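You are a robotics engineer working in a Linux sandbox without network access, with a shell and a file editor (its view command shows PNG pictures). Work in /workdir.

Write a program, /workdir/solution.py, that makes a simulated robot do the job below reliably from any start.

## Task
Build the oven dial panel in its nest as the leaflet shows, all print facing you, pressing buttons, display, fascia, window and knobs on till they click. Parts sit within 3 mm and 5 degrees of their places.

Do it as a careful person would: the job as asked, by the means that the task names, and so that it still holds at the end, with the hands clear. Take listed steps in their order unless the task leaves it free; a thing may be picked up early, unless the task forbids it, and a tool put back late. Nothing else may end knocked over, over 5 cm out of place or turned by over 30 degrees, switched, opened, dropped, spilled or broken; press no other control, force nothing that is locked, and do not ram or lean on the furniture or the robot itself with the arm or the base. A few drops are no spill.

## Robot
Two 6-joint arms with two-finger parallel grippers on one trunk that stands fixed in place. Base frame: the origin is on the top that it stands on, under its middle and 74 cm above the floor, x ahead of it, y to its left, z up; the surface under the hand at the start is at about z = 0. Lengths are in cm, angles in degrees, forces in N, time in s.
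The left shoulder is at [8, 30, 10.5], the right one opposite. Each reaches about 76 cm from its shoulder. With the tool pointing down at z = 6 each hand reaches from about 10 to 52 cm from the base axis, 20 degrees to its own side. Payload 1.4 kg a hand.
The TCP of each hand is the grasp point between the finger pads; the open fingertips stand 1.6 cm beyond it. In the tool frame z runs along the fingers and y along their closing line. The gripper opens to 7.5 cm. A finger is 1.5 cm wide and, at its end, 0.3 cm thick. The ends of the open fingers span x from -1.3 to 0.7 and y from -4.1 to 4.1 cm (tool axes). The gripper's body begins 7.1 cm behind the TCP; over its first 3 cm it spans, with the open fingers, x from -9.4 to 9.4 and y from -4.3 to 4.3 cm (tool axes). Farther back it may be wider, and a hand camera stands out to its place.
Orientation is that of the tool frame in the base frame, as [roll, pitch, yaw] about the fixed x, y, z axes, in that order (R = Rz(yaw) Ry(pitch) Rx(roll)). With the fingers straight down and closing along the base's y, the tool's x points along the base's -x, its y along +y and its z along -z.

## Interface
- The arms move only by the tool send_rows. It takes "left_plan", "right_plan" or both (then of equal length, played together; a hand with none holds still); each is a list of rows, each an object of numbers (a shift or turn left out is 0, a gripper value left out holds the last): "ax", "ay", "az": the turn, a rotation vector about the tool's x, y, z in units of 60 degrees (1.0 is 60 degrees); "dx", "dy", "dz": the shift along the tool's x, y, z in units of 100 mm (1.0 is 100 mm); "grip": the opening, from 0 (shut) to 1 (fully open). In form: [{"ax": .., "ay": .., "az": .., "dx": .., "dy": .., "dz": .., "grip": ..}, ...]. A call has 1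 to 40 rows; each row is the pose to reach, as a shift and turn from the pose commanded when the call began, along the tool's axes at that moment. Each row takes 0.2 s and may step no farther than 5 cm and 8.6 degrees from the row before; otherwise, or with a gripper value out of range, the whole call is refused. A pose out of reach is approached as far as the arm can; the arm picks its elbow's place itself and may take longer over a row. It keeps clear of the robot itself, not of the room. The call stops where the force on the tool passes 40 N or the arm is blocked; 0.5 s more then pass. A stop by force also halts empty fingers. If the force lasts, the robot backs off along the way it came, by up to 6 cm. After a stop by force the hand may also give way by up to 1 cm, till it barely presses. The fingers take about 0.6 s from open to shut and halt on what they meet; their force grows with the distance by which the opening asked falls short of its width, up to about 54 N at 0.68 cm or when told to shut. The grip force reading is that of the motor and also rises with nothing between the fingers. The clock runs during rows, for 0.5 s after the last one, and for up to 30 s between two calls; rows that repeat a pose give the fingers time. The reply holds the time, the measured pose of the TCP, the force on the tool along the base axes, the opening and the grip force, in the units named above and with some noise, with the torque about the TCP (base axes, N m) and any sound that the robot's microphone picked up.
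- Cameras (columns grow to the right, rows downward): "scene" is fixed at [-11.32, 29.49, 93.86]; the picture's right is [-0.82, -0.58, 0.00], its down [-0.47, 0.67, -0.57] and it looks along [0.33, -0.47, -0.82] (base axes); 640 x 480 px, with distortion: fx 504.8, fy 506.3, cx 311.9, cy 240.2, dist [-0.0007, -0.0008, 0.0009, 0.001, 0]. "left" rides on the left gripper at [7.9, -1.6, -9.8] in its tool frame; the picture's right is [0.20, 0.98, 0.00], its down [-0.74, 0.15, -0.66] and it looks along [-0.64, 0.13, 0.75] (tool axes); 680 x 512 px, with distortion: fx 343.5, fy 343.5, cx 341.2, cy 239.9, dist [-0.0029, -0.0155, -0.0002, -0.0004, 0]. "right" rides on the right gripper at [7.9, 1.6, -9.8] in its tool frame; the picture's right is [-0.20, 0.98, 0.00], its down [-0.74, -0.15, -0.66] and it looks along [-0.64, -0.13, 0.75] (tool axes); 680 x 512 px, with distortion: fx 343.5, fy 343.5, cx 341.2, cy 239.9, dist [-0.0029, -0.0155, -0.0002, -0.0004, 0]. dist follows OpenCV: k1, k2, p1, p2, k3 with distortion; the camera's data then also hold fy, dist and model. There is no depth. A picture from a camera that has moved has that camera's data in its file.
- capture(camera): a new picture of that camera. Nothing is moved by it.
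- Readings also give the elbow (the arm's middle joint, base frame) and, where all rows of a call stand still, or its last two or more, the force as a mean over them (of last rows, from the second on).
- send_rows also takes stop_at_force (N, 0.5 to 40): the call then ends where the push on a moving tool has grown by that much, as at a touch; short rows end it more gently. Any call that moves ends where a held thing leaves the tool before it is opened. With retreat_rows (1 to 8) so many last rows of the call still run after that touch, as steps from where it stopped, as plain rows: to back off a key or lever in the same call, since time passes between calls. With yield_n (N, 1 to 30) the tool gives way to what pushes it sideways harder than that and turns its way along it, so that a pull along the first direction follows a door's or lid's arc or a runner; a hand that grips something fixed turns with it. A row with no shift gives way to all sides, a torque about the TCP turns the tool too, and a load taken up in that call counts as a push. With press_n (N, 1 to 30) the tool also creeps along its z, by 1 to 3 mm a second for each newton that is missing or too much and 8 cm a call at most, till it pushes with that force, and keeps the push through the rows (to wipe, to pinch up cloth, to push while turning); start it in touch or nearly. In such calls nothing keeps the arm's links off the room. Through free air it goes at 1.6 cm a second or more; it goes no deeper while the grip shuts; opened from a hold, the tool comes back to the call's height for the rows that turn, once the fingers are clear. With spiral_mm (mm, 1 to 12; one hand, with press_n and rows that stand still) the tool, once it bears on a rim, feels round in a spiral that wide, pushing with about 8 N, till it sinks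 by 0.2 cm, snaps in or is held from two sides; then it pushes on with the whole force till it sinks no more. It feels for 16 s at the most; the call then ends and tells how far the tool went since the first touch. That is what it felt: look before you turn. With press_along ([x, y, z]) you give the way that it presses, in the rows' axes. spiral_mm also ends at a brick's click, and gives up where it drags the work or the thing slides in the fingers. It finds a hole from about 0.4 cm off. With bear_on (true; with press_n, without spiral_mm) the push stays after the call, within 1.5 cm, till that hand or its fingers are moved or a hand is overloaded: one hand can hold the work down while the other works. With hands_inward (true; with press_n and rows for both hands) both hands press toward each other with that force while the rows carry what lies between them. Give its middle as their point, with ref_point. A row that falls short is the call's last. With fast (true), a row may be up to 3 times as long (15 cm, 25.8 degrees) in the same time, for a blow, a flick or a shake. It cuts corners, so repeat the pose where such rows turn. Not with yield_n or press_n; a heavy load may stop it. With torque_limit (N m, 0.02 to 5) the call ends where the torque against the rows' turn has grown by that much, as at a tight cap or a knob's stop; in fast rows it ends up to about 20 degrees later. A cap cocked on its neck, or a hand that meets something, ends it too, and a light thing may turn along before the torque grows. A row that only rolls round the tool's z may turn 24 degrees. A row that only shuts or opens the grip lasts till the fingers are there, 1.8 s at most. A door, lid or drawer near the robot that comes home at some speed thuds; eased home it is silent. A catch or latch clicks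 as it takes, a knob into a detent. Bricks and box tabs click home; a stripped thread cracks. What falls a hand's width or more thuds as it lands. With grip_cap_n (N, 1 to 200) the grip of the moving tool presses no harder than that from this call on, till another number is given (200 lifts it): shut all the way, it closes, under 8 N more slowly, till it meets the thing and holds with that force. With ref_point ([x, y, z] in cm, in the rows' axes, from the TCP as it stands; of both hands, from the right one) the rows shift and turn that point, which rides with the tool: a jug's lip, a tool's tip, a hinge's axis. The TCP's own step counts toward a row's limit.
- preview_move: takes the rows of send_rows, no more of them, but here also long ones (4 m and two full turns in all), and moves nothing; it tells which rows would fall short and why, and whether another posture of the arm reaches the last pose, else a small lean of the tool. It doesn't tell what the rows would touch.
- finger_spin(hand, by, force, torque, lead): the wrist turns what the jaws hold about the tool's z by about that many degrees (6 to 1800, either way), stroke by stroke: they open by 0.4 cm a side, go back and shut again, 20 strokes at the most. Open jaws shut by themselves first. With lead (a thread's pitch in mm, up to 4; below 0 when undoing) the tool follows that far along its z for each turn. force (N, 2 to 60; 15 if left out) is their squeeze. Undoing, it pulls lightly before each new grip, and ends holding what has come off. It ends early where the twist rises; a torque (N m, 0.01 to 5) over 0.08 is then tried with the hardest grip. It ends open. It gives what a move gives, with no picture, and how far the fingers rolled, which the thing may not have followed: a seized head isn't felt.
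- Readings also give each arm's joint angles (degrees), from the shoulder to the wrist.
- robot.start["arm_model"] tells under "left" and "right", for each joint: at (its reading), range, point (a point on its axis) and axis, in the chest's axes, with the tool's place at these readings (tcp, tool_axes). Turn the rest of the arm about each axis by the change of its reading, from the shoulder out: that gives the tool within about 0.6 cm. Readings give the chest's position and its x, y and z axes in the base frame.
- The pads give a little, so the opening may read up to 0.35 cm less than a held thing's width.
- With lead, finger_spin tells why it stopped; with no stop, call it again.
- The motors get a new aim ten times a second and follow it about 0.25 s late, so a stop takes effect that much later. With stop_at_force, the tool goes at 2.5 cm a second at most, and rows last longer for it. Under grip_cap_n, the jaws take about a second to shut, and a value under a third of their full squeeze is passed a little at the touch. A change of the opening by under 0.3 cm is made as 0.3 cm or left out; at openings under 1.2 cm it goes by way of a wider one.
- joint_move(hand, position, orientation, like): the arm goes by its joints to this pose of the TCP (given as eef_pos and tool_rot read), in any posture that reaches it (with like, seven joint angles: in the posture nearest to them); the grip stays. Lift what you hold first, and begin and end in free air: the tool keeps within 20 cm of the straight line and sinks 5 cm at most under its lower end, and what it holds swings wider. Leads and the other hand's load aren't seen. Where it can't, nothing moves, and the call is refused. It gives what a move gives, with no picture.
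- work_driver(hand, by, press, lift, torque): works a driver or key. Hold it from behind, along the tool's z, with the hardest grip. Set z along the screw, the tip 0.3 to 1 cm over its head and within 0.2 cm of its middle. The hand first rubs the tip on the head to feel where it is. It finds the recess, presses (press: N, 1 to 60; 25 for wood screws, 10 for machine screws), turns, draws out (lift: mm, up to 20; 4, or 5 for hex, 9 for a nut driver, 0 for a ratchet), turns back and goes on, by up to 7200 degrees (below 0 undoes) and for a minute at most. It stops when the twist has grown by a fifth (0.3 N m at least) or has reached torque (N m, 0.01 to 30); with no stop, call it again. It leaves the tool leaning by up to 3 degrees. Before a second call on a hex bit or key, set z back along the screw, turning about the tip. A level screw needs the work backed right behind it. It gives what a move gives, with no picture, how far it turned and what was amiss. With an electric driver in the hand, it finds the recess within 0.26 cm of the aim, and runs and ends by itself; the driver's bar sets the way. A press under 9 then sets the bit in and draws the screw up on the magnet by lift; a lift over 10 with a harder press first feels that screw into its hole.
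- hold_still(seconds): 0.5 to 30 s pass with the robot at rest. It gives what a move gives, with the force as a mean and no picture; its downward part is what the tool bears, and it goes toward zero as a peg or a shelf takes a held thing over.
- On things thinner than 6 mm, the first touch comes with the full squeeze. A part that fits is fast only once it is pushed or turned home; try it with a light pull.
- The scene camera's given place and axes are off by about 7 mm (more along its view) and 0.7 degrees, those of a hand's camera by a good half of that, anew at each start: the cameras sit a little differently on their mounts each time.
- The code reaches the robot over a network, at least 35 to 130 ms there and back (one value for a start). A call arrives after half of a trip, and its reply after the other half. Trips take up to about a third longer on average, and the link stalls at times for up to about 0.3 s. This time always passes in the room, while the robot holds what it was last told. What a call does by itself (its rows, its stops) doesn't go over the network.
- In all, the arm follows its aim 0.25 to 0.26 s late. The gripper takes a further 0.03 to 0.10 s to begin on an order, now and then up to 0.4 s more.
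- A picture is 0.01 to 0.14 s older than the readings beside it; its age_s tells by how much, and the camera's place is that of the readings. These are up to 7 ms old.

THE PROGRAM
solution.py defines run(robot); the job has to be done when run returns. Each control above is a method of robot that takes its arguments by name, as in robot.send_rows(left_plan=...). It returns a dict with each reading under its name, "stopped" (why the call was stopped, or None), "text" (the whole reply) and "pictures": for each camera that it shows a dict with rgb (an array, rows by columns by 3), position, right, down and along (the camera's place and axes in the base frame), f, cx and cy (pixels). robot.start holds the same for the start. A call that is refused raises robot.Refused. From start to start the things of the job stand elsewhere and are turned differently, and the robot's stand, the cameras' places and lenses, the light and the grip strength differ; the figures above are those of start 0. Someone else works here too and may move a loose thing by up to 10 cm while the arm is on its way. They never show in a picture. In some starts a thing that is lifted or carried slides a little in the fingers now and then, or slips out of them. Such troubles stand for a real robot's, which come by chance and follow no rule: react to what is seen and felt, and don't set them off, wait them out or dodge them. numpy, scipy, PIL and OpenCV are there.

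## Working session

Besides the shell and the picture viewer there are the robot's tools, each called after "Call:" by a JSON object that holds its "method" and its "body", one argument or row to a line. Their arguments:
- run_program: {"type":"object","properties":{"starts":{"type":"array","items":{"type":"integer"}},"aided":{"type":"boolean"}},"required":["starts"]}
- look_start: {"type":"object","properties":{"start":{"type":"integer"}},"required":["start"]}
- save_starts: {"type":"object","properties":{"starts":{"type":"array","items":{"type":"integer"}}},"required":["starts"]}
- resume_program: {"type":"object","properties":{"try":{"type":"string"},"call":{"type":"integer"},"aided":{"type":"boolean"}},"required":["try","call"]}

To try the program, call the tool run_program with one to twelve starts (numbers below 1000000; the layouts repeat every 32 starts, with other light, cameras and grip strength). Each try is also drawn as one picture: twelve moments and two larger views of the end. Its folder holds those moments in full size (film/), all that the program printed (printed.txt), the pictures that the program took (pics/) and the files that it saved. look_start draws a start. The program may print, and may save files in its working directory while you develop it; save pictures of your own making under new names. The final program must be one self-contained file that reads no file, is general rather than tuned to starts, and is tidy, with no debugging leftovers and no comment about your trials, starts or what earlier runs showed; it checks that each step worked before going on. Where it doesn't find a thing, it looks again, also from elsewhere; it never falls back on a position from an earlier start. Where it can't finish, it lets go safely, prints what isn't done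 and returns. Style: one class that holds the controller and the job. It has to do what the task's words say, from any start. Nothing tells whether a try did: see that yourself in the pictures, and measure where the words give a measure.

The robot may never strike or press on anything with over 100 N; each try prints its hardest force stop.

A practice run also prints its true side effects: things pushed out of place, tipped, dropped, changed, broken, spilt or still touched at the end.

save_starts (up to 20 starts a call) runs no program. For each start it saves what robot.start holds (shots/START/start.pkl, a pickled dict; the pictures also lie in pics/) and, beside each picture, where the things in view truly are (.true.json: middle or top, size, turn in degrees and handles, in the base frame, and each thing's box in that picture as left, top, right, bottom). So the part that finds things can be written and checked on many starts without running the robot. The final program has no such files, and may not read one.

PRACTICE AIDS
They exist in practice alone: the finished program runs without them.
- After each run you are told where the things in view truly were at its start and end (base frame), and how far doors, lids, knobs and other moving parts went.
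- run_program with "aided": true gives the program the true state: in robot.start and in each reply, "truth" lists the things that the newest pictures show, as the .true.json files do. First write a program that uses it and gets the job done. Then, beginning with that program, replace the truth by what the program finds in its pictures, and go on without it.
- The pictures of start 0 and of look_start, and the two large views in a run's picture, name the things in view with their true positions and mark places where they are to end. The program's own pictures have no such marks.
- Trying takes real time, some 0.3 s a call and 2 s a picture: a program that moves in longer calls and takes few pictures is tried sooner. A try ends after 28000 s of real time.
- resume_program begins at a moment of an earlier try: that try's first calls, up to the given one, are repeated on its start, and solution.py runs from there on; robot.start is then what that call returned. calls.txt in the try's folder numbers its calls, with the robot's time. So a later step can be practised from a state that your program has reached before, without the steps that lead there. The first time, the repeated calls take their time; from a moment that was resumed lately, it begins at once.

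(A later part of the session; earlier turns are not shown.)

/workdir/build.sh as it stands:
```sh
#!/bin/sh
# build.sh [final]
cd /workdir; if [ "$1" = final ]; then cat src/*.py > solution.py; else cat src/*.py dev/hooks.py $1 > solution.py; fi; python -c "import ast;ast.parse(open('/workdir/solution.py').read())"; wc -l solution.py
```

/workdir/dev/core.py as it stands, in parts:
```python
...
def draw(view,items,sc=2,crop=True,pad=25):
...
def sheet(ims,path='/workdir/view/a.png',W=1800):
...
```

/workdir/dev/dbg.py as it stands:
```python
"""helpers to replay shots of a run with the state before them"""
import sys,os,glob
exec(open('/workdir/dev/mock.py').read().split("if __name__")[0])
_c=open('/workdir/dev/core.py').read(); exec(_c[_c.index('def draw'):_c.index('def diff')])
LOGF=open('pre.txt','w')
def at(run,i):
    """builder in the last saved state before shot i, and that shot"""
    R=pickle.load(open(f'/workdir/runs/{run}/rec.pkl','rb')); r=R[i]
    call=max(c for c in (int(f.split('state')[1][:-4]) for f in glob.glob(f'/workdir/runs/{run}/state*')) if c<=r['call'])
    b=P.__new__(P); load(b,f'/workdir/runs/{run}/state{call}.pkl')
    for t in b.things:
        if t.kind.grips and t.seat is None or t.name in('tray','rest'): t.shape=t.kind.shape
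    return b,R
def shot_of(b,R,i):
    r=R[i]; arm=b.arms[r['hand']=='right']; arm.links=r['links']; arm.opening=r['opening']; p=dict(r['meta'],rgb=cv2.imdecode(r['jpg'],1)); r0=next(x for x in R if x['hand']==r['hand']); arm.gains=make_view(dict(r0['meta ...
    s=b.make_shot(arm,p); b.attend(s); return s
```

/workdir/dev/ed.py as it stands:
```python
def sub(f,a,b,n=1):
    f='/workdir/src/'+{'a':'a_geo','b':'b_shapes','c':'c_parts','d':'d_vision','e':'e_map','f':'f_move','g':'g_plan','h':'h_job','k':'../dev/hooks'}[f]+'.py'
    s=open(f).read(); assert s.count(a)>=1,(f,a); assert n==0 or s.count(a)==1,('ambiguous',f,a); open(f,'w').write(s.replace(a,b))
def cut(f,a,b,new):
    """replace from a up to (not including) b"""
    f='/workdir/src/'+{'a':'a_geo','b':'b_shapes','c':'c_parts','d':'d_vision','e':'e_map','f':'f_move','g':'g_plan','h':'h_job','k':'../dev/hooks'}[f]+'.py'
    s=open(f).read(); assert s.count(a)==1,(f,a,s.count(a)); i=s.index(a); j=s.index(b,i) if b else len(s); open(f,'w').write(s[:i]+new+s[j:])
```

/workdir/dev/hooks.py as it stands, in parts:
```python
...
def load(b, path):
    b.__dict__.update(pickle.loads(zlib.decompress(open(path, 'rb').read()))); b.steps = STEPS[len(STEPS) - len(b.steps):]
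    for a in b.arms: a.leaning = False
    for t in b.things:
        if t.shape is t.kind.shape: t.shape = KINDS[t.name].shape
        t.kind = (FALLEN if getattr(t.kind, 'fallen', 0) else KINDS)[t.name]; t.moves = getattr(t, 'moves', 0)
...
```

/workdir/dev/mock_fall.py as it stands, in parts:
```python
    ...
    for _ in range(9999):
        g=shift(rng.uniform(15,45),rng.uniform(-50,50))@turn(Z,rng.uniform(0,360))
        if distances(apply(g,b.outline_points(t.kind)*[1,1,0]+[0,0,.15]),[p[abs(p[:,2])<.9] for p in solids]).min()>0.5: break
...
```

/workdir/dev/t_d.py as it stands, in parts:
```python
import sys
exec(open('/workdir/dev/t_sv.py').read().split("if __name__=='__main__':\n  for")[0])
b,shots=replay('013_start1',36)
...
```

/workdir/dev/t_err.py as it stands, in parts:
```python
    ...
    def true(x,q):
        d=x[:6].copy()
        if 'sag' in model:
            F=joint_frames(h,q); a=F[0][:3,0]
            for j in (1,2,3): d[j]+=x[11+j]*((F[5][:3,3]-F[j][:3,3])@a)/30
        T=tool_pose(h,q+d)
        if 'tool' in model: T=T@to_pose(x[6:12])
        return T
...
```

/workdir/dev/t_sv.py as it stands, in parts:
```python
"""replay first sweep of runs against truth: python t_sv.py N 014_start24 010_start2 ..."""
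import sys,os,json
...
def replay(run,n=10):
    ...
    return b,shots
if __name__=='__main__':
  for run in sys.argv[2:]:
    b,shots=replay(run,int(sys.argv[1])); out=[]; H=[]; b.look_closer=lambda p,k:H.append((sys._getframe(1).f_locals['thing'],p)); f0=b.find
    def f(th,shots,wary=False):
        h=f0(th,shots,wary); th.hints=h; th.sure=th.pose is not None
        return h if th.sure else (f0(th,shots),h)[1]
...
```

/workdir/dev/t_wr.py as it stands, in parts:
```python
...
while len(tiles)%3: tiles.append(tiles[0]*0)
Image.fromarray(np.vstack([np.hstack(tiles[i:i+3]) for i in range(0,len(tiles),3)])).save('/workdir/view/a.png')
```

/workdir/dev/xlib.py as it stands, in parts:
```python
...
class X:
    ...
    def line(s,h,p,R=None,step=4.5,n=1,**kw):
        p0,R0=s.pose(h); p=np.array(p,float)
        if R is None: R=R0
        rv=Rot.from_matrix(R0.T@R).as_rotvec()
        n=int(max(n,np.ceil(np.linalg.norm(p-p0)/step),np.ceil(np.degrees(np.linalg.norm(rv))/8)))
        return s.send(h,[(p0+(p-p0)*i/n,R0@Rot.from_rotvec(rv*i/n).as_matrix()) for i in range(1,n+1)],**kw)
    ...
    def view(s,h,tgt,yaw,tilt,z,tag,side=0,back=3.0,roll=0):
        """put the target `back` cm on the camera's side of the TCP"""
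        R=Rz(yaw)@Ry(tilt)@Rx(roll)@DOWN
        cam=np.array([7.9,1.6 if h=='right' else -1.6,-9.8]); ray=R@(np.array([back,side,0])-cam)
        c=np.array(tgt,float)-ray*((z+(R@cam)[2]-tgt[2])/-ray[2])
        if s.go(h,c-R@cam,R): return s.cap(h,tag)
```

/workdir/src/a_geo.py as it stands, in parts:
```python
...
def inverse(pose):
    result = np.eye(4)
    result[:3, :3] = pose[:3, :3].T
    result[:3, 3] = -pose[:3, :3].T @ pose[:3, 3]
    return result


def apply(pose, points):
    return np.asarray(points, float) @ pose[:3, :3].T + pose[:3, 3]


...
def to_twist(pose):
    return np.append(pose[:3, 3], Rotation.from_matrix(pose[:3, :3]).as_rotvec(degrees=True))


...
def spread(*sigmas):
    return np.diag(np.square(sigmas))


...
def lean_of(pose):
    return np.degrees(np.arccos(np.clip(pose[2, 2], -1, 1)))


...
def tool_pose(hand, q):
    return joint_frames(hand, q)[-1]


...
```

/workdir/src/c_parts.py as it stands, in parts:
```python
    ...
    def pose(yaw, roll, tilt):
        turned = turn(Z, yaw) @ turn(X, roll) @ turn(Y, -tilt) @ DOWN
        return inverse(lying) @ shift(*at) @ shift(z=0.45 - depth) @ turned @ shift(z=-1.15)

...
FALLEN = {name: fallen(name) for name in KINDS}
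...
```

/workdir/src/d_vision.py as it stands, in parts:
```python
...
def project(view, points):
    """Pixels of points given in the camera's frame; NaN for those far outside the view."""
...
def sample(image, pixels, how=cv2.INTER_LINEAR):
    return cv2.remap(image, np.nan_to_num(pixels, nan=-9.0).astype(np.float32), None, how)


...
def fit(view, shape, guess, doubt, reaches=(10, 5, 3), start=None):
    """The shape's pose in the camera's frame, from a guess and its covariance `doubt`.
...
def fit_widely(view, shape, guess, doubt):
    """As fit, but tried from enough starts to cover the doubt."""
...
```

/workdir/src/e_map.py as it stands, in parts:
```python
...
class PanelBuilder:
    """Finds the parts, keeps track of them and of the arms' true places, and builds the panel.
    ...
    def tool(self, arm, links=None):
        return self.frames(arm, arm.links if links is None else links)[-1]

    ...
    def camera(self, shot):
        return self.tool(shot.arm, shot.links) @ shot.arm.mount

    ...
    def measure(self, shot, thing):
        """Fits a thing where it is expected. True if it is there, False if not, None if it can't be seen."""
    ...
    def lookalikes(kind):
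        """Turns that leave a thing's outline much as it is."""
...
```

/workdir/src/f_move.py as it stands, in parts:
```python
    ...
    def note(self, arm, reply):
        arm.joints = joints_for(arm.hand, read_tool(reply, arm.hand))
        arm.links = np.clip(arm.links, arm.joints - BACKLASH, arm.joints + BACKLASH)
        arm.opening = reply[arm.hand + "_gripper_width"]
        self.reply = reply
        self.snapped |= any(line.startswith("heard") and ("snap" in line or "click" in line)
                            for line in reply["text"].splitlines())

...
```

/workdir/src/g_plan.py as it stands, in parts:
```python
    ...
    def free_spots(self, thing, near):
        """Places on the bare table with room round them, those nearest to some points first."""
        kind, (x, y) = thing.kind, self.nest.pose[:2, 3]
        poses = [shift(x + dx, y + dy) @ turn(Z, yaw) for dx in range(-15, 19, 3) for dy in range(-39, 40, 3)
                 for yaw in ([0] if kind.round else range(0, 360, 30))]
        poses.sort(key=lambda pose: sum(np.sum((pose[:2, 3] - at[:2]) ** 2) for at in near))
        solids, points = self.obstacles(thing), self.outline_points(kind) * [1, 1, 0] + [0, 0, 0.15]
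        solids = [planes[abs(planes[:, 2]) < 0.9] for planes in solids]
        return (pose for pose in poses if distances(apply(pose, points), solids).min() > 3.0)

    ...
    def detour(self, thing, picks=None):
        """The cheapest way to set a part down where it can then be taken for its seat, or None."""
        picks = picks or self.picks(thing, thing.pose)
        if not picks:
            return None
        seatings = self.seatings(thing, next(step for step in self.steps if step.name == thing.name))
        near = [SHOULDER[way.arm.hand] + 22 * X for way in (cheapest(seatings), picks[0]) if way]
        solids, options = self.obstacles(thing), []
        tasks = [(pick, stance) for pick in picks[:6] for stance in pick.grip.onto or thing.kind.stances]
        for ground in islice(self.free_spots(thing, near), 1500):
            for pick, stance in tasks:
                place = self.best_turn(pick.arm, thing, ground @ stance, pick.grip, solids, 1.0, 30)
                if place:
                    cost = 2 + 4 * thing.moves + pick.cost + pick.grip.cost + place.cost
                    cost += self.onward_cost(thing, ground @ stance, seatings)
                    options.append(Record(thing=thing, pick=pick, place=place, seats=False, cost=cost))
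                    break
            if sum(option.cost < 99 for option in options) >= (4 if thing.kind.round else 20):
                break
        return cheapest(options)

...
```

View /workdir/start0/pics/000_scene.png

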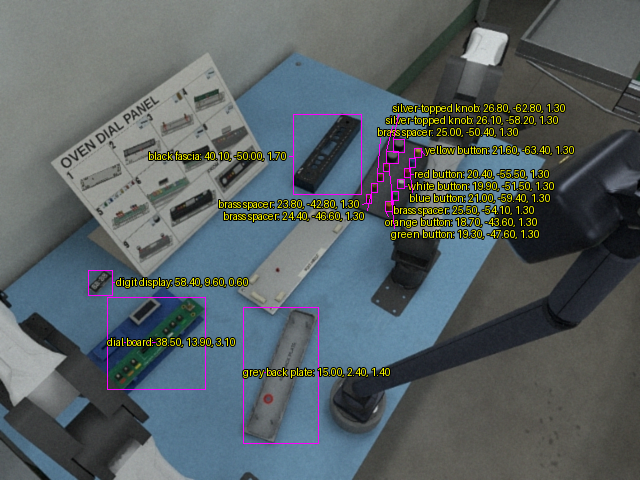

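```bash
cd /workdir/dev && python - <<'EOF'
import json,numpy as np
for s in range(32):
    T=[]
    for c in ('scene','left','right'):
        j=json.load(open(f'/workdir/shots/{s}/pics/000_{c}.true.json')); T+=j['things'] if isinstance(j,dict) else j
    P=np.array([t['centre'] for t in T if 'leaflet' not in t['name']]); n=[t['centre'] for t in T if 'nest' in t['name']]
    print(s,n and np.round(n[0][:2]),P[:,:2].min(0).round(),P[:,:2].max(0).round(),end=' | ')
EOF
```

```text
0 [] [ 15. -63.] [58. 14.] | 1 [] [ 16. -20.] [48. 61.] | 2 [] [ 17. -20.] [51. 68.] | 3 [] [10. -9.] [43. 60.] | 4 [] [ 18. -24.] [45. 56.] | 5 [] [ 21. -62.] [47. 25.] | 6 [] [ 14. -67.] [63. 10.] | 7 [] [ 18. -31.] [48. 46.] | 8 [] [ 16. -17.] [40. 56.] | 9 [] [ 11. -20.] [52. 60.] | 10 [] [ 17. -62.] [43. 12.] | 11 [] [ 13. -16.] [48. 61.] | 12 [] [ 14. -17.] [52. 62.] | 13 [] [ 17. -20.] [52. 59.] | 14 [] [ 12. -78.] [31. 15.] | 15 [] [ 18. -29.] [53. 50.] | 16 [] [ 13. -15.] [46. 56.] | 17 [] [ 10. -64.] [55. 13.] | 18 [] [ 18. -29.] [46. 57.] | 19 [] [ 15. -58.] [48. 27.] | 20 [] [ 18. -30.] [54. 49.] | 21 [] [ 15. -69.] [51. 18.] | 22 [] [ 16. -21.] [44. 60.] | 23 [] [ 14. -16.] [54. 63.] | 24 [] [ 15. -51.] [60. 30.] | 25 [] [ 15. -18.] [53. 56.] | 26 [] [ 17. -58.] [52. 24.] | 27 [] [ 21. -30.] [44. 59.] | 28 [] [ 10. -67.] [45. 17.] | 29 [] [ 13. -70.] [53.  7.] | 30 [] [ 10. -20.] [46. 59.] | 31 [] [ 20. -68.] [45. 16.] | 
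```

```bash
cd /workdir/dev && export OMP_NUM_THREADS=1 && cat > /tmp/tab.py <<'EOF'
import sys; sys.argv=['x']
exec(open('/workdir/dev/t_sv.py').read().split("if __name__=='__main__':\n  for run")[0])
ims=[]
for run in ['010_start14','010_start29','010_start2','010_start7']:
    b,shots=replay(run); x,y=np.meshgrid(np.arange(90,-20,-.4),np.arange(110,-110,-.4),indexing='ij'); out=np.zeros(x.shape+(3,)); w=np.zeros(x.shape)
    for s in shots:
        px=project(s.view,apply(inverse(b.camera(s)),np.dstack([x,y,0*x]))); f=sample(s.view.free,px,cv2.INTER_NEAREST); out+=sample(s.view.rgb,px)*f[...,None]; w+=f
    im=np.uint8(np.clip(out/np.maximum(w,1)[...,None],0,255)).copy()
    for yy in range(-100,101,20): cv2.putText(im,str(yy),(int((110-yy)/.4)-8,12),0,.35,(255,0,0)); cv2.line(im,(int((110-yy)/.4),14),(int((110-yy)/.4),22),(255,0,0))
    for xx in range(0,81,20): cv2.putText(im,str(xx),(0,int((90-xx)/.4)+4),0,.35,(255,0,0))
    ims.append(im)
cv2.imwrite('/workdir/view/a.png',np.vstack([np.hstack(ims[:2]),np.hstack(ims[2:])])[...,::-1])
EOF
python /tmp/tab.py
```

```text
(no output)
```

View /workdir/view/a.png

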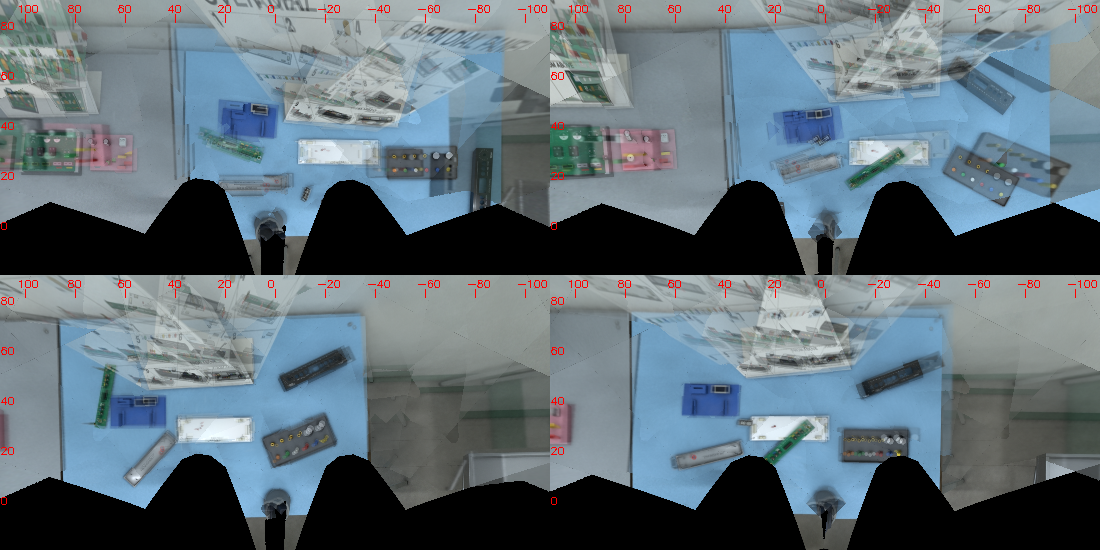

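```bash
cd /workdir/dev && cat > /tmp/e2.py <<'EOF'
from ed import *
sub('g','for dx in range(-15, 19, 3) for dy in range(-39, 40, 3)','for dx in range(-15, 28, 3) for dy in range(-45, 46, 3)')
sub('g','near), 1500)','near), 2500)')
EOF
PYTHONPATH=. python /tmp/e2.py; cd ..; ./build.sh; cd dev; sed -i 's/g=shift(rng.uniform(15,45),rng.uniform(-50,50))/g=shift(rng.uniform(15,45),b.nest.pose[1,3]+rng.uniform(-48,48))/' mock_fall.py; export OMP_NUM_THREADS=1 OPENBLAS_NUM_THREADS=1; (python mock_fall.py fascia 0 6 020_start83 024_start90 > /tmp/o1.txt 2>&1 &  python mock_fall.py fascia 1 6 020_start83 020_start79 > /tmp/o2.txt 2>&1; wait); cat /tmp/o1.txt /tmp/o2.txt
```

```text
1886 solution.py
fascia0_83_0 [ 41. -60.] -97 OK t 3 [] | 0w3.3ONTO:1.1 >25 0w5.8:0.1
fascia0_83_1 [19. 15.] -114 OK t 2 [] | 20w3.3ONTO:0.3 >25 0w5.8:0.0
fascia0_83_2 [18. -6.] -98 OK t 2 [] | 0w3.3ONTO:0.0 >25 0w5.8:0.1
fascia0_83_3 [ 29. -48.] -96 OK t 2 [] | 0w3.3ONTO:0.5 >25 0w5.8:0.1
fascia0_83_4 [ 39. -47.] -46 OK t 2 [] | 0w3.3ONTO:0.0 >25 0w5.8:0.1
fascia0_83_5 [22.  8.] -117 OK t 2 [] | 0w3.3ONTO:0.0 >25 0w5.8:0.1
fascia0_90_0 [ 41. -60.] -97 OK t 3 [] | 0w3.3ONTO:1.2 >25 0w5.8:0.1
fascia0_90_1 [30. 28.] 52 OK t 4 [] | 0w3.3ONTO:0.1 >25 0w5.8:0.2 >0 0w5.8:0.0
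fascia0_90_2 [18. -6.] -98 OK t 4 [] | 0w3.3ONTO:0.0 >25 0w5.8:0.1
fascia0_90_3 [ 38. -61.] -105 OK t 3 [] | 0w3.3ONTO:0.8 >25 0w5.8:0.1
fascia0_90_4 [ 34. -57.] 81 OK t 2 [] | 0w3.3ONTO:0.1 >25 0w5.8:0.1
fascia0_90_5 [22.  8.] -117 OK t 3 [] | 0w3.3ONTO:0.0 >25 0w5.8:0.1
fascia1_83_0 [21. 31.] 103 OK t 10 [] | 0w0.2ONTO:0.5 >97 20w3.3ONTO:0.7 >25 0w5.8:0.2
fascia1_83_1 [ 43. -29.] -77 OK t 5 [] | 0w0.2ONTO:0.2 >97 0w3.3ONTO:0.1 >25 0w5.8:0.1
fascia1_83_2 [ 38. -56.] 72 OK t 5 [] | 0w0.2ONTO:0.2 >97 0w3.3ONTO:0.1 >25 0w5.8:0.1
fascia1_83_3 [15. 18.] 59 OK t 12 [] | 0w0.2ONTO:0.3 >97 20w3.3ONTO:0.5 >25 0w5.8:0.2
fascia1_83_4 [ 40. -57.] -166 OK t 5 [] | 0w0.2ONTO:0.1 >97 0w3.3ONTO:0.1 >25 0w5.8:0.1
fascia1_83_5 [ 39. -60.] -41 OK t 4 [] | 0w0.2ONTO:0.0 >97 0w3.3ONTO:0.1 >25 0w5.8:0.1
fascia1_79_0 [16. 60.] -145 OK t 5 [] | 0w0.2ONTO:0.1 >97 0w3.3ONTO:0.1 >25 15w5.8:0.2
fascia1_79_1 [43.  1.] -77 OK t 6 [] | 0w0.2ONTO:0.1 >97 0w3.3ONTO:0.1 >25 0w5.8:0.1
fascia1_79_2 [45.  7.] -63 OK t 6 [] | 0w0.2ONTO:0.1 >97 0w3.3ONTO:0.1 >25 0w5.8:0.1
fascia1_79_3 [16. 48.] 134 OK t 5 [] | 0w0.2ONTO:0.1 >97 0w3.3ONTO:0.1 >25 0w5.8:0.1
fascia1_79_4 [41.  5.] 89 OK t 5 [] | 0w0.2ONTO:0.1 >97 0w3.3ONTO:0.1 >25 15w5.8:0.2
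fascia1_79_5 [ 40. -25.] 51 OK t 5 [] | 0w0.2ONTO:0.1 >97 0w3.3ONTO:0.1 >25 15w5.8:0.2
```

```bash
cd /workdir && grep -n "STEP fascia\|HITCH" runs/020_start85/log.txt; ls runs/020_start85/state4*; cat > /tmp/x_85.py <<'EOF'

import glob
RESUME = sorted(glob.glob('/workdir/runs/020_start85/state4[0-3]*.pkl'))[-1]; STOP_AFTER = 14
_b = PanelBuilder.build
def build(self):
    del self.survey; r = self.robot.r.start
    for arm in self.arms:
        self.note(arm, r); arm.links = arm.command = arm.joints; arm.aim = tool_pose(arm.hand, arm.joints); arm.adrift = True; arm.parked = False; arm.grip = 0
    t = self.named['fascia']; t.kind = FALLEN['fascia']; t.pose = None; t.last = self.tool(self.arms[1])[:3, 3] * [1, 1, 0]
    _b(self)
PanelBuilder.build = build
EOF
./build.sh /tmp/x_85.py; cd dev; export OMP_NUM_THREADS=1 OPENBLAS_NUM_THREADS=1;  (python t_sv.py 10 024_start86 024_start87 024_start89 024_start90 > /tmp/o1.txt 2>&1 & python t_sv.py 10 024_start91 024_start92 024_start93 024_start94 > /tmp/o2.txt 2>&1; wait); cat /tmp/o1.txt /tmp/o2.txt
```

```text
449:STEP fascia [0.  0.  4.1] call 431 clock 751.7 real 1398 cpu 76
458:HITCH the fascia slipped out of the fingers call 442 shot 100 in build>advance>seat>insert>travel>send
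462:STEP fascia [0.  0.  4.1] call 539 clock 1004.8 real 1700 cpu 123
467:HITCH the fascia isn't where it was call 541 shot 143 in build>advance>take>examine
470:STEP fascia [0.  0.  4.1] call 645 clock 1289.3 real 2055 cpu 199
471:HITCH the fascia wasn't found call 645 shot 189 in build>advance>plan
474:STEP fascia [0.  0.  4.1] call 748 clock 1558.4 real 2388 cpu 271
475:HITCH the fascia wasn't found call 748 shot 235 in build>advance>plan
496:    if len([n for n in NOTES if n.startswith('H:')]) >= MAX_HITCHES: raise RuntimeError('hitches')
runs/020_start85/state401.pkl
runs/020_start85/state431.pkl
1897 solution.py
start86 68s boa? c54 s62 err 0.4; dis c86 s67 err 0.5; kno? c75 s59 err 0.4; kno? c76 s55 err 0.5; whi? c65 s65 err 0.5; spa? c85 s58 err 0.4
start87 70s dis? c85 s55 err 0.4; kno? c73 s60 err 0.1; kno? c76 s57 err 0.1; whi? c65 s54 err 0.1
start89 63s dis? c86 s55 err 0.1; kno? c70 s64 err 0.1; whi? c63 s61 err 0.1; spa? c74 s61 err 0.1
start90 64s fas? c42 s63 err 0.4; dis c77 s72 err 0.2; kno? c64 s53 err 0.2; kno? c63 s53 err 0.3; blu? c67 s65 err 0.4; spa? c84 s57 err 0.3; spa? c82 s56 err 0.3
start91 66s display MISSING c76 s44 hint [[44.0, 60.0], [27.0, -8.0], [32.0, 27.0]] err 0.5; kno? c71 s60 err 0.0; kno? c69 s60 err 0.1; whi? c67 s65 err 0.1
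start92 44s dis c79 s79 err 0.4; kno? c57 s69 err 0.4; kno? c62 s64 err 0.4; spa? c75 s60 err 0.4; spa? c53 s68 err 0.3; spa? c78 s56 err 0.3; spa? c68 s55 err 0.3
start93 59s dis c88 s78 err 0.2; kno? c70 s59 err 0.1; kno? c71 s56 err 0.1; spa? c74 s60 err 0.2; spacer MISSING c77 s46 hint [[22.0, -63.0]] err 0.4
start94 57s pla? c73 s47 err 0.2; window MISSING c35 s35 hint [[35.0, 32.0], [23.0, -21.0], [-2.0, 3.0]] err -1.0; dis c76 s82 err 0.4; kno? c72 s63 err 0.1; kno? c73 s62 err 0.1; whi? c65 s63 err 0.0; spa? c76 s60 err 0.1
```

Call:
{"method": "resume_program", "body": {
  "try": "020_start85",
  "call": 442
}}

```text
start 85: the program ran to its end; ended at 1376 s after 217 calls; force stops 0; side effects: none; picture: runs/025_start85/film.png
truly, at the start (base frame, cm): grey back plate middle [14.7, -4.4, 1.4], turned -94.0 degrees; dial board middle [37.2, 4.1, 3.1], turned -96.0 degrees; brass spacer middle [20.3, -48.6, 1.3], turned -85.0 degrees; brass spacer middle [20.6, -52.4, 1.3], turned -85.0 degrees; brass spacer middle [20.9, -56.2, 1.3], turned -85.0 degrees; brass spacer middle [21.2, -60.0, 1.3], turned -85.0 degrees; red button middle [16.1, -61.0, 1.3], turned -85.0 degrees; orange button middle [15.1, -49.0, 1.3], turned -85.0 degrees; yellow button middle [16.8, -69.0, 1.3], turned -85.0 degrees; white button middle [15.7, -57.0, 1.3], turned -85.0 degrees; blue button middle [16.4, -65.0, 1.3], turned -85.0 degrees; green button middle [15.4, -53.0, 1.3], turned -85.0 degrees; silver-topped knob middle [21.6, -64.0, 1.3], turned -85.0 degrees; silver-topped knob middle [22.0, -68.7, 1.3], turned -85.0 degrees; digit display middle [51.0, 17.7, 0.6], turned -54.0 degrees; black fascia middle [35.7, -61.9, 1.7], turned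 115.0 degrees
truly, at the end (base frame, cm): grey back plate middle [28.5, -25.5, 2.2], turned -90.0 degrees; dial board middle [28.6, -25.5, 4.6], turned -90.0 degrees; brass spacer middle [27.1, -35.5, 2.0], turned -24.0 degrees; brass spacer middle [27.1, -15.5, 2.0], turned -24.0 degrees; brass spacer middle [29.9, -35.6, 2.0], turned -25.0 degrees; red button middle [28.6, -17.8, 4.4], turned -9.0 degrees; orange button middle [28.6, -19.6, 4.4], turned 64.0 degrees; yellow button middle [28.6, -21.4, 4.4], turned -100.0 degrees; white button middle [28.6, -29.6, 4.4], turned -9.0 degrees; blue button middle [28.6, -31.4, 4.4], turned -99.0 degrees; green button middle [28.6, -33.2, 4.4], turned -101.0 degrees; silver-topped knob middle [21.6, -64.0, 1.3], turned -85.0 degrees; silver-topped knob middle [22.0, -68.7, 1.3], turned -85.0 degrees; digit display middle [28.6, -25.6, 3.8], turned -89.0 degrees; black fascia middle [38.2, -50.4, 2.1], turned 133.0 degrees; display window middle [44.8, 4.1, 1.4], turned -88.0 degrees
Not fitted: fascia, window, knob, knob (the fingers missed the fascia).
H:the fascia isn't where it was; replan fascia; replan fascia; H:the fingers missed the fascia; replan fascia; replan fascia; replan fascia; replan fascia; replan fascia; replan fascia; replan fascia
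```

```bash
cd /workdir && cut -c1-230 runs/025_start85/log.txt | grep -v "^      #.* nest\|^      #.* board"; cat dev/rv.py
```

```text
      TEXT ['stopped in row 37 (right hand): the held thing left the tool; the commanded pose is now the measured one'] call 431
      TEXT ['stopped in row 37 (right hand): the held thing left the tool; the commanded pose is now the measured one'] call 431
SURVEY call 431 shot 0
    resync [-0.04  0.   -0.   -0.    0.01  0.03]
    resync [-0.02  0.   -0.    0.    0.    0.02]
  leaflet 51.9,-25.7,-87 c141 s0; tray 18.1,-58.9,95 c80 s82; rest 40.7,8.5,-88 c85 s91; fascia 37.3,-38.7,-109 c32 s88; window 44.7,4.2,92 c82 s88; knob 21.5,-68.6,0 c61 s70; knob 21.4,-64.2,-0 c64 s68
STEP fascia [0.  0.  4.1] call 488 clock 906.0 real 149 cpu 23
  take fascia [ 37.28 -38.71  -0.01] right tilt 0 w 0.2 ONTO cost 0.2 q [ -7.  12. 113.  56.   1.  79.] call 488
      #23 accept fascia s0.80 n167 [ 37.28 -38.69  -0.02] yaw -109.0 lean 179.2 FALLEN
      #24 fascia s0.81 n158 True moved [-0.01  0.    0.11 -1.37 -0.07  0.02]
    settle 0 calls [0.06 0.   0.14] [-0.23 -0.34  0.08]
    settle 1 calls [ 0.02 -0.03 -0.02] [-0.26  0.09 -0.25]
    taken: w 0.17 off [-0.07  0.    0.03  0.   -0.37 -0.  ]
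  set down at [ 41.88 -57.58   2.88] 120 lean 97 q [-63.  62.  60.  80.  83.  22.]
      #25 held fascia s0.77 n144 | s0.79 n147 vs taken [-0.09  0.04  0.03 -1.74 -0.14 -0.15] w 0.17
      stage 0.40 [ 0.06 -0.09  0.06] F [-0.5, -5.2, -1.4]
      stage -0.10 [ 0.03  0.03 -0.08] F [0.3, -3.6, -0.6]
    lower: left -0.08 [ 0.03  0.03 -0.08] [0.18 0.39 0.08] F [0.3, -3.6, -0.6]
    eased [32.16 13.37 -2.13] F [-0.7, -5.1, -0.5]
      #26 accept fascia s0.83 n154 [ 41.53 -57.84   2.87] yaw -59.8 lean 91.1 FALLEN
STEP fascia [0.  0.  4.1] call 507 clock 953.6 real 213 cpu 36
  take fascia [ 41.53 -57.84   2.87] right tilt 0 w 3.3 ONTO cost 0.1 q [-39.  41.  63.  77.  -0. -20.] call 507
      last seek s0.35 n85
HITCH the fascia isn't where it was call 510 shot 28 in build>advance>take>examine
SURVEY call 510 shot 28
  leaflet 51.9,-25.7,-87 c141 s0; tray 18.2,-58.9,95 c79 s83; rest 40.7,8.5,-88 c86 s91; fascia 38.2,-50.1,133 c53 s92; window 44.7,4.2,92 c80 s92; knob 21.4,-64.1,-0 c64 s69; knob 21.6,-68.6,-0 c62 s69
STEP fascia [0.  0.  4.1] call 564 clock 1103.3 real 401 cpu 72
  take fascia [ 38.17 -50.06   0.03] right tilt 0 w 0.2 ONTO cost 0.0 q [-30.  39.  72.  70.   1. -16.] call 564
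      #51 accept fascia s0.69 n100 [ 36.95 -45.66   2.9 ] yaw -46.7 lean 90.0 FALLEN
    REPLAN
STEP fascia [0.  0.  4.1] call 566 clock 1119.1 real 423 cpu 82
  take fascia [ 36.95 -45.66   2.9 ] right tilt 0 w 3.3 ONTO cost 0.0 q [-32.  27.  86.  68.   1. -14.] call 566
      #52 accept fascia s0.73 n140 [ 36.68 -44.97   2.95] yaw 133.3 lean 88.5 FALLEN
    REPLAN
STEP fascia [0.  0.  4.1] call 568 clock 1129.6 real 439 cpu 89
  take fascia [ 36.68 -44.97   2.95] right tilt 0 w 3.3 ONTO cost 0.0 q [-32.  25.  88.  67.   3. -14.] call 568
      #53 accept fascia s0.74 n139 [ 36.45 -44.86   2.98] yaw 133.4 lean 87.6 FALLEN
      #54 fascia s0.67 n119 True moved [ 0.17  0.06  0.07  0.68 -0.26  0.65]
    settle 0 calls [-0.08  0.02  0.19] [ 0.09 -0.6   0.12]
    settle 1 calls [-0.02  0.03  0.06] [-0.56  0.11  0.14]
HITCH the fingers missed the fascia call 575 shot 55 in build>advance>take
SURVEY call 575 shot 55
  leaflet 51.9,-25.7,-87 c141 s0; tray 18.1,-58.8,95 c80 s84; rest 40.8,8.5,-88 c85 s91; fascia 38.2,-50.1,133 c52 s91; window 44.8,4.1,92 c80 s89; knob 21.4,-64.1,-0 c63 s72; knob 21.8,-68.7,-0 c72 s81
STEP fascia [0.  0.  4.1] call 632 clock 1288.6 real 622 cpu 129
  take fascia [ 38.18 -50.06   0.03] right tilt 0 w 0.2 ONTO cost 0.0 q [-30.  39.  71.  71.   1. -16.] call 632
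      #79 accept fascia s0.70 n102 [ 37.07 -45.82   1.36] yaw 134.3 lean 93.4 FALLEN
    REPLAN
STEP fascia [0.  0.  4.1] call 634 clock 1304.2 real 641 cpu 138
  take fascia [ 37.07 -45.82   1.36] right tilt 0 w 3.3 ONTO cost 0.1 q [-29.  21.  97.  56.  -4. -16.] call 634
      #80 accept fascia s0.71 n140 [ 35.69 -43.79   2.91] yaw -47.0 lean 89.9 FALLEN
    REPLAN
STEP fascia [0.  0.  4.1] call 636 clock 1314.9 real 657 cpu 145
  take fascia [ 35.69 -43.79   2.91] right tilt 0 w 3.3 ONTO cost 0.0 q [-30.  22.  93.  65.   1. -16.] call 636
      #81 accept fascia s0.75 n136 [ 33.91 -46.84   2.89] yaw -46.9 lean 90.3 FALLEN
    REPLAN
STEP fascia [0.  0.  4.1] call 638 clock 1323.7 real 672 cpu 152
  take fascia [ 33.91 -46.84   2.89] right tilt 0 w 3.3 ONTO cost 0.0 q [-28.  14. 103.  63.   2. -18.] call 638
      #82 accept fascia s0.69 n159 [ 36.74 -44.48   2.96] yaw -46.9 lean 88.0 FALLEN
    REPLAN
STEP fascia [0.  0.  4.1] call 640 clock 1333.6 real 690 cpu 161
  take fascia [ 36.74 -44.48   2.96] right tilt 0 w 3.3 ONTO cost 0.0 q [-31.  24.  89.  67.   3. -15.] call 640
      #83 accept fascia s0.74 n143 [ 34.36 -47.11   2.9 ] yaw 133.0 lean 90.1 FALLEN
    REPLAN
STEP fascia [0.  0.  4.1] call 642 clock 1344.7 real 707 cpu 168
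  take fascia [ 34.36 -47.11   2.9 ] right tilt 0 w 3.3 ONTO cost 0.0 q [-31.  25.  88.  67.   1. -15.] call 642
      #84 accept fascia s0.72 n141 [ 36.65 -44.87   2.95] yaw -46.8 lean 88.5 FALLEN
    REPLAN
STEP fascia [0.  0.  4.1] call 644 clock 1353.1 real 724 cpu 176
  take fascia [ 36.65 -44.87   2.95] right tilt 0 w 3.3 ONTO cost 0.0 q [-32.  25.  88.  67.   3. -15.] call 644
      #85 accept fascia s0.75 n135 [ 36.69 -44.83   2.92] yaw 133.1 lean 89.5 FALLEN
    REPLAN
END calls 648 real 754 cpu 184
"""rv.py RUN_start idx[:name|:raw|:x,y,w,h];.. [scale]  -- draws recorded fits"""
from core import *
def shape_of(name,parts):
    s=KINDS[name.strip('*')].carried if '*' in name else KINDS[name].shape
    if name=='nest' or name=='board' and parts>5:
        own=np.eye(4) if name=='nest' else STEPS[5].seat; L=[s]
        for st in STEPS[0 if name=='nest' else 6:parts]:
            m=moved(KINDS[st.name].fitted,inverse(own)@st.seat); L.append(m if st.base==name and st.name!='board' else plain(m))
        s=joined(L)
    return s
def rec(run): return pickle.load(open(f'/workdir/runs/{run}/rec.pkl','rb'))
def view_of(r,grip=True):
    p=dict(r['meta']); p['rgb']=cv2.imdecode(r['jpg'],1); v=make_view(p)
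    if grip: cover_gripper(v,r['hand'],r['mount'],r['opening'])
    return v
if __name__=='__main__':
    R=rec(sys.argv[1]); sc=float(sys.argv[3]) if len(sys.argv)>3 else 1.3; ims=[]
    for spec in sys.argv[2].split(';' if ';' in sys.argv[2] or ':' in sys.argv[2] else ','):
        if not spec: continue
        i,*o=spec.split(':'); r=R[int(i)]; raw='raw' in o; v=view_of(r,not raw)
        names=[x for x in o if x.strip('*') in KINDS]; box=[x for x in o if ',' in x]
        items=[] if raw else [(shape_of(f[0],f[4] if isinstance(f[4],int) else 0),f[1]) for f in r['fits'] if not names or f[0] in names]
        im=draw(v,items,sc,crop=bool(names) and not box)
        if box: x,y,w,h=(np.array(box[0].split(','),int)*sc).astype(int); im=im[y:y+h,x:x+w].copy()
        cv2.putText(im,i,(3,14),0,.5,(0,255,255)); ims.append(im)
    sheet(ims)
```

```bash
cd /workdir/dev && python rv.py 025_start85 "25:fascia*:0,0,680,512;26:fascia:0,0,680,512;27:raw;51:fascia:0,0,680,512;52:fascia:0,0,680,512;81:fascia:0,0,680,512" 0.85
```

```text
(no output)
```

View /workdir/view/a.png

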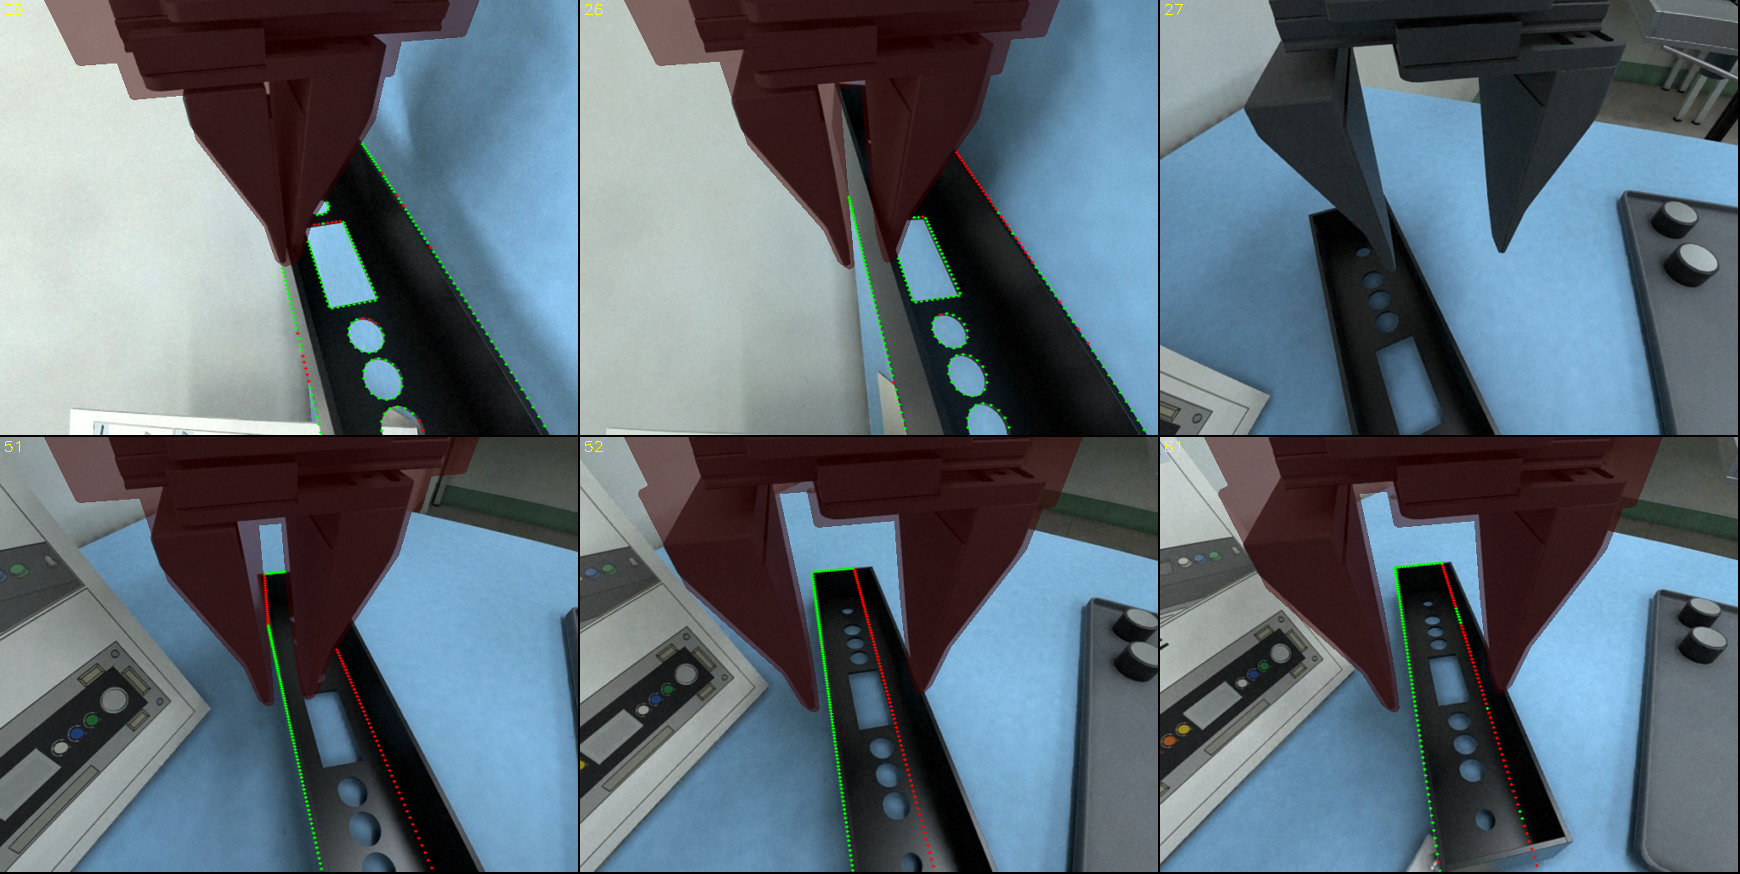

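```bash
cd /workdir && ./build.sh && cd dev && export OMP_NUM_THREADS=1 && cat > /tmp/d1.py <<'EOF'
exec(open('dbg.py').read())
ims=[]
for i in (51,79,52):
    b,R=at('025_start85',i); s=shot_of(b,R,i); t=b.named['fascia']
    if i==52: t.pose=keep_pose
    keep_pose=t.pose
    for n in ('nest','tray','rest'): b.measure(s,b.named[n])
    cam=b.camera(s); own=spread(.9,.6,.6,18,12,12)
    for T in b.lookalikes(t.kind):
        g=inverse(cam)@t.pose@T; r0=fit(s.view,t.shape,g,spread(.5,.5,.2,1,1,2)); r=fit_widely(s.view,t.shape,g,own)
        print(i,'lean %.0f'%lean_of(t.pose@T),'narrow s%.2f m%.0f'%(r0.share,r0.merit),'wide s%.2f m%.0f'%(r.share,r.merit),to_twist(inverse(g)@r.pose))
    g=inverse(cam)@t.pose; ims+=[draw(s.view,[(t.shape,g)],.85,crop=False),draw(s.view,[(t.shape,fit_widely(s.view,t.shape,g,own).pose)],.85,crop=False)]
sheet(ims)
EOF
python /tmp/d1.py
```

```text
1886 solution.py
51 lean 90 narrow s0.58 m46 wide s0.54 m40 [ 0.12  0.   -0.11  2.09  0.06  0.41]
51 lean 90 narrow s0.58 m46 wide s0.54 m40 [-0.12 -0.   -0.11 -2.09 -0.06  0.41]
51 lean 0 narrow s0.21 m11 wide s0.32 m30 [ -2.1   -0.62  -1.14 -30.15   2.45   0.33]
51 lean 0 narrow s0.20 m11 wide s0.24 m18 [ 1.34  0.86 -1.36 14.3  -2.48 -0.02]
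51 lean 90 narrow s0.58 m46 wide s0.61 m44 [ 0.02 -0.06 -0.27 -5.9   0.11  1.46]
51 lean 90 narrow s0.58 m46 wide s0.58 m40 [-0.12  0.   -0.28  5.9  -0.07  0.81]
51 lean 180 narrow s0.24 m11 wide s0.40 m29 [-1.54  0.14 -0.08 10.94  0.53 -1.52]
51 lean 180 narrow s0.24 m11 wide s0.40 m34 [ 1.92 -1.26  1.06  7.07  2.42  0.15]
79 lean 93 narrow s0.63 m49 wide s0.65 m53 [-0.2  -0.13 -0.02 -0.39 -0.19  1.21]
79 lean 93 narrow s0.63 m49 wide s0.67 m54 [ 0.1   0.12 -0.03  0.57  0.18  0.8 ]
79 lean 171 narrow s0.09 m2 wide s0.50 m44 [ -1.67  -0.67   0.04 -26.78   5.48  -0.64]
79 lean 171 narrow s0.09 m2 wide s0.50 m44 [ 1.67  0.67  0.05 26.87 -5.56 -0.57]
79 lean 87 narrow s0.64 m49 wide s0.66 m53 [-0.03  0.14  0.02 -0.42  0.16 -0.49]
79 lean 87 narrow s0.64 m49 wide s0.66 m53 [ 0.03 -0.14  0.02  0.42 -0.16 -0.49]
79 lean 9 narrow s0.11 m3 wide s0.25 m17 [-1.34  0.47  0.54 18.55  6.53  6.07]
79 lean 9 narrow s0.18 m8 wide s0.25 m19 [ -0.67  -0.68   0.11 -28.84   7.73   1.4 ]
52 lean 93 narrow s0.58 m56 wide s0.73 m106 [-0.37  1.74  0.25 -4.08 -0.79 11.99]
52 lean 93 narrow s0.58 m56 wide s0.73 m107 [ 0.61 -1.64  0.25  4.07  0.77 12.38]
52 lean 172 narrow s0.18 m10 wide s0.47 m79 [-1.66 -0.82 -0.12 -3.74 10.1   0.81]
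52 lean 172 narrow s0.18 m10 wide s0.47 m79 [  1.66   0.82  -0.12   3.74 -10.1    0.82]
52 lean 87 narrow s0.59 m59 wide s0.73 m106 [ -0.15  -1.54  -0.26  -4.11   0.8  -11.59]
52 lean 87 narrow s0.59 m59 wide s0.73 m106 [  0.23   1.54  -0.26   4.12  -0.79 -11.86]
52 lean 8 narrow s0.18 m14 wide s0.21 m22 [-0.64  0.73  0.67 17.43  0.56  2.88]
52 lean 8 narrow s0.23 m22 wide s0.27 m32 [ -1.25  -0.79   0.65 -18.28  10.24   1.15]
```

View /workdir/view/a.png

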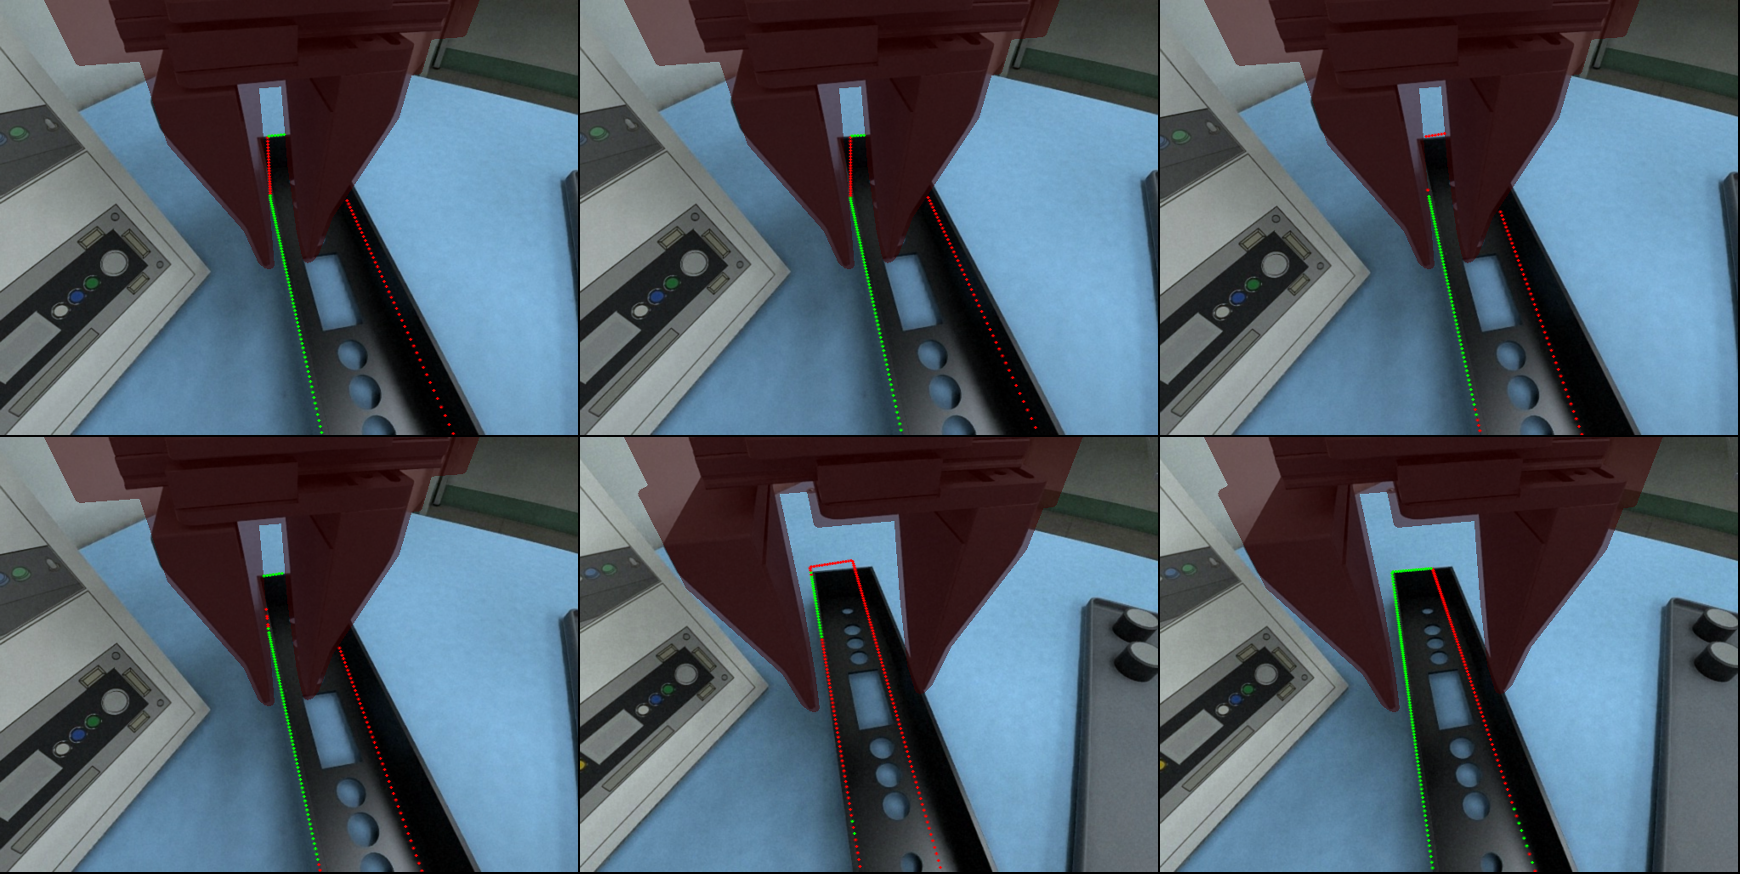

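```bash
cd /workdir/dev && export OMP_NUM_THREADS=1 && sed -i 's/if c<=r\[.call.\])/if c<r["call"])/' dbg.py && python /tmp/d1.py | head -16
```

```text
51 lean 179 narrow s0.27 m19 wide s0.53 m57 [  0.08  -0.29  -0.02 -26.62   1.18   0.22]
51 lean 179 narrow s0.27 m19 wide s0.53 m57 [-0.07  0.28 -0.03 26.66 -1.17  0.22]
51 lean 90 narrow s0.27 m11 wide s0.63 m59 [ -0.07  -0.48   0.09 -13.63   0.08  -1.18]
51 lean 90 narrow s0.27 m11 wide s0.64 m60 [ 0.02  0.5   0.09 13.54 -0.08 -1.19]
51 lean 1 narrow s0.16 m8 wide s0.29 m27 [ 1.58  0.38 -0.4  17.17 -1.14  0.24]
51 lean 1 narrow s0.16 m8 wide s0.29 m26 [-0.89  0.5  -0.42  5.53 -4.57  1.11]
51 lean 90 narrow s0.27 m11 wide s0.48 m33 [ 0.    1.17  0.83  6.87 -1.15 20.46]
51 lean 90 narrow s0.27 m11 wide s0.51 m40 [ -0.17  -0.45   0.33 -15.46  -0.53  29.69]
79 lean 179 narrow s0.34 m26 wide s0.44 m49 [ -0.06  -0.77   0.82 -11.4    1.25   0.13]
79 lean 179 narrow s0.34 m26 wide s0.44 m49 [ 0.07  0.77  0.82 11.39 -1.25  0.13]
79 lean 90 narrow s0.29 m12 wide s0.64 m59 [ -0.15  -0.52   0.11 -13.36   0.17  -1.3 ]
79 lean 90 narrow s0.29 m12 wide s0.64 m58 [ 0.18  0.48  0.12 13.64 -0.17 -1.3 ]
79 lean 1 narrow s0.13 m5 wide s0.24 m16 [ 0.49 -0.46  1.3   8.99 -3.96 -1.19]
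79 lean 1 narrow s0.17 m9 wide s0.29 m29 [-1.91 -0.83 -0.54 -0.64  1.31 -0.02]
79 lean 90 narrow s0.29 m12 wide s0.43 m31 [-0.2   0.01  0.23 -1.29 -2.78 21.  ]
79 lean 90 narrow s0.29 m12 wide s0.51 m42 [-0.22  0.12  0.06  4.51  0.66  4.83]
```

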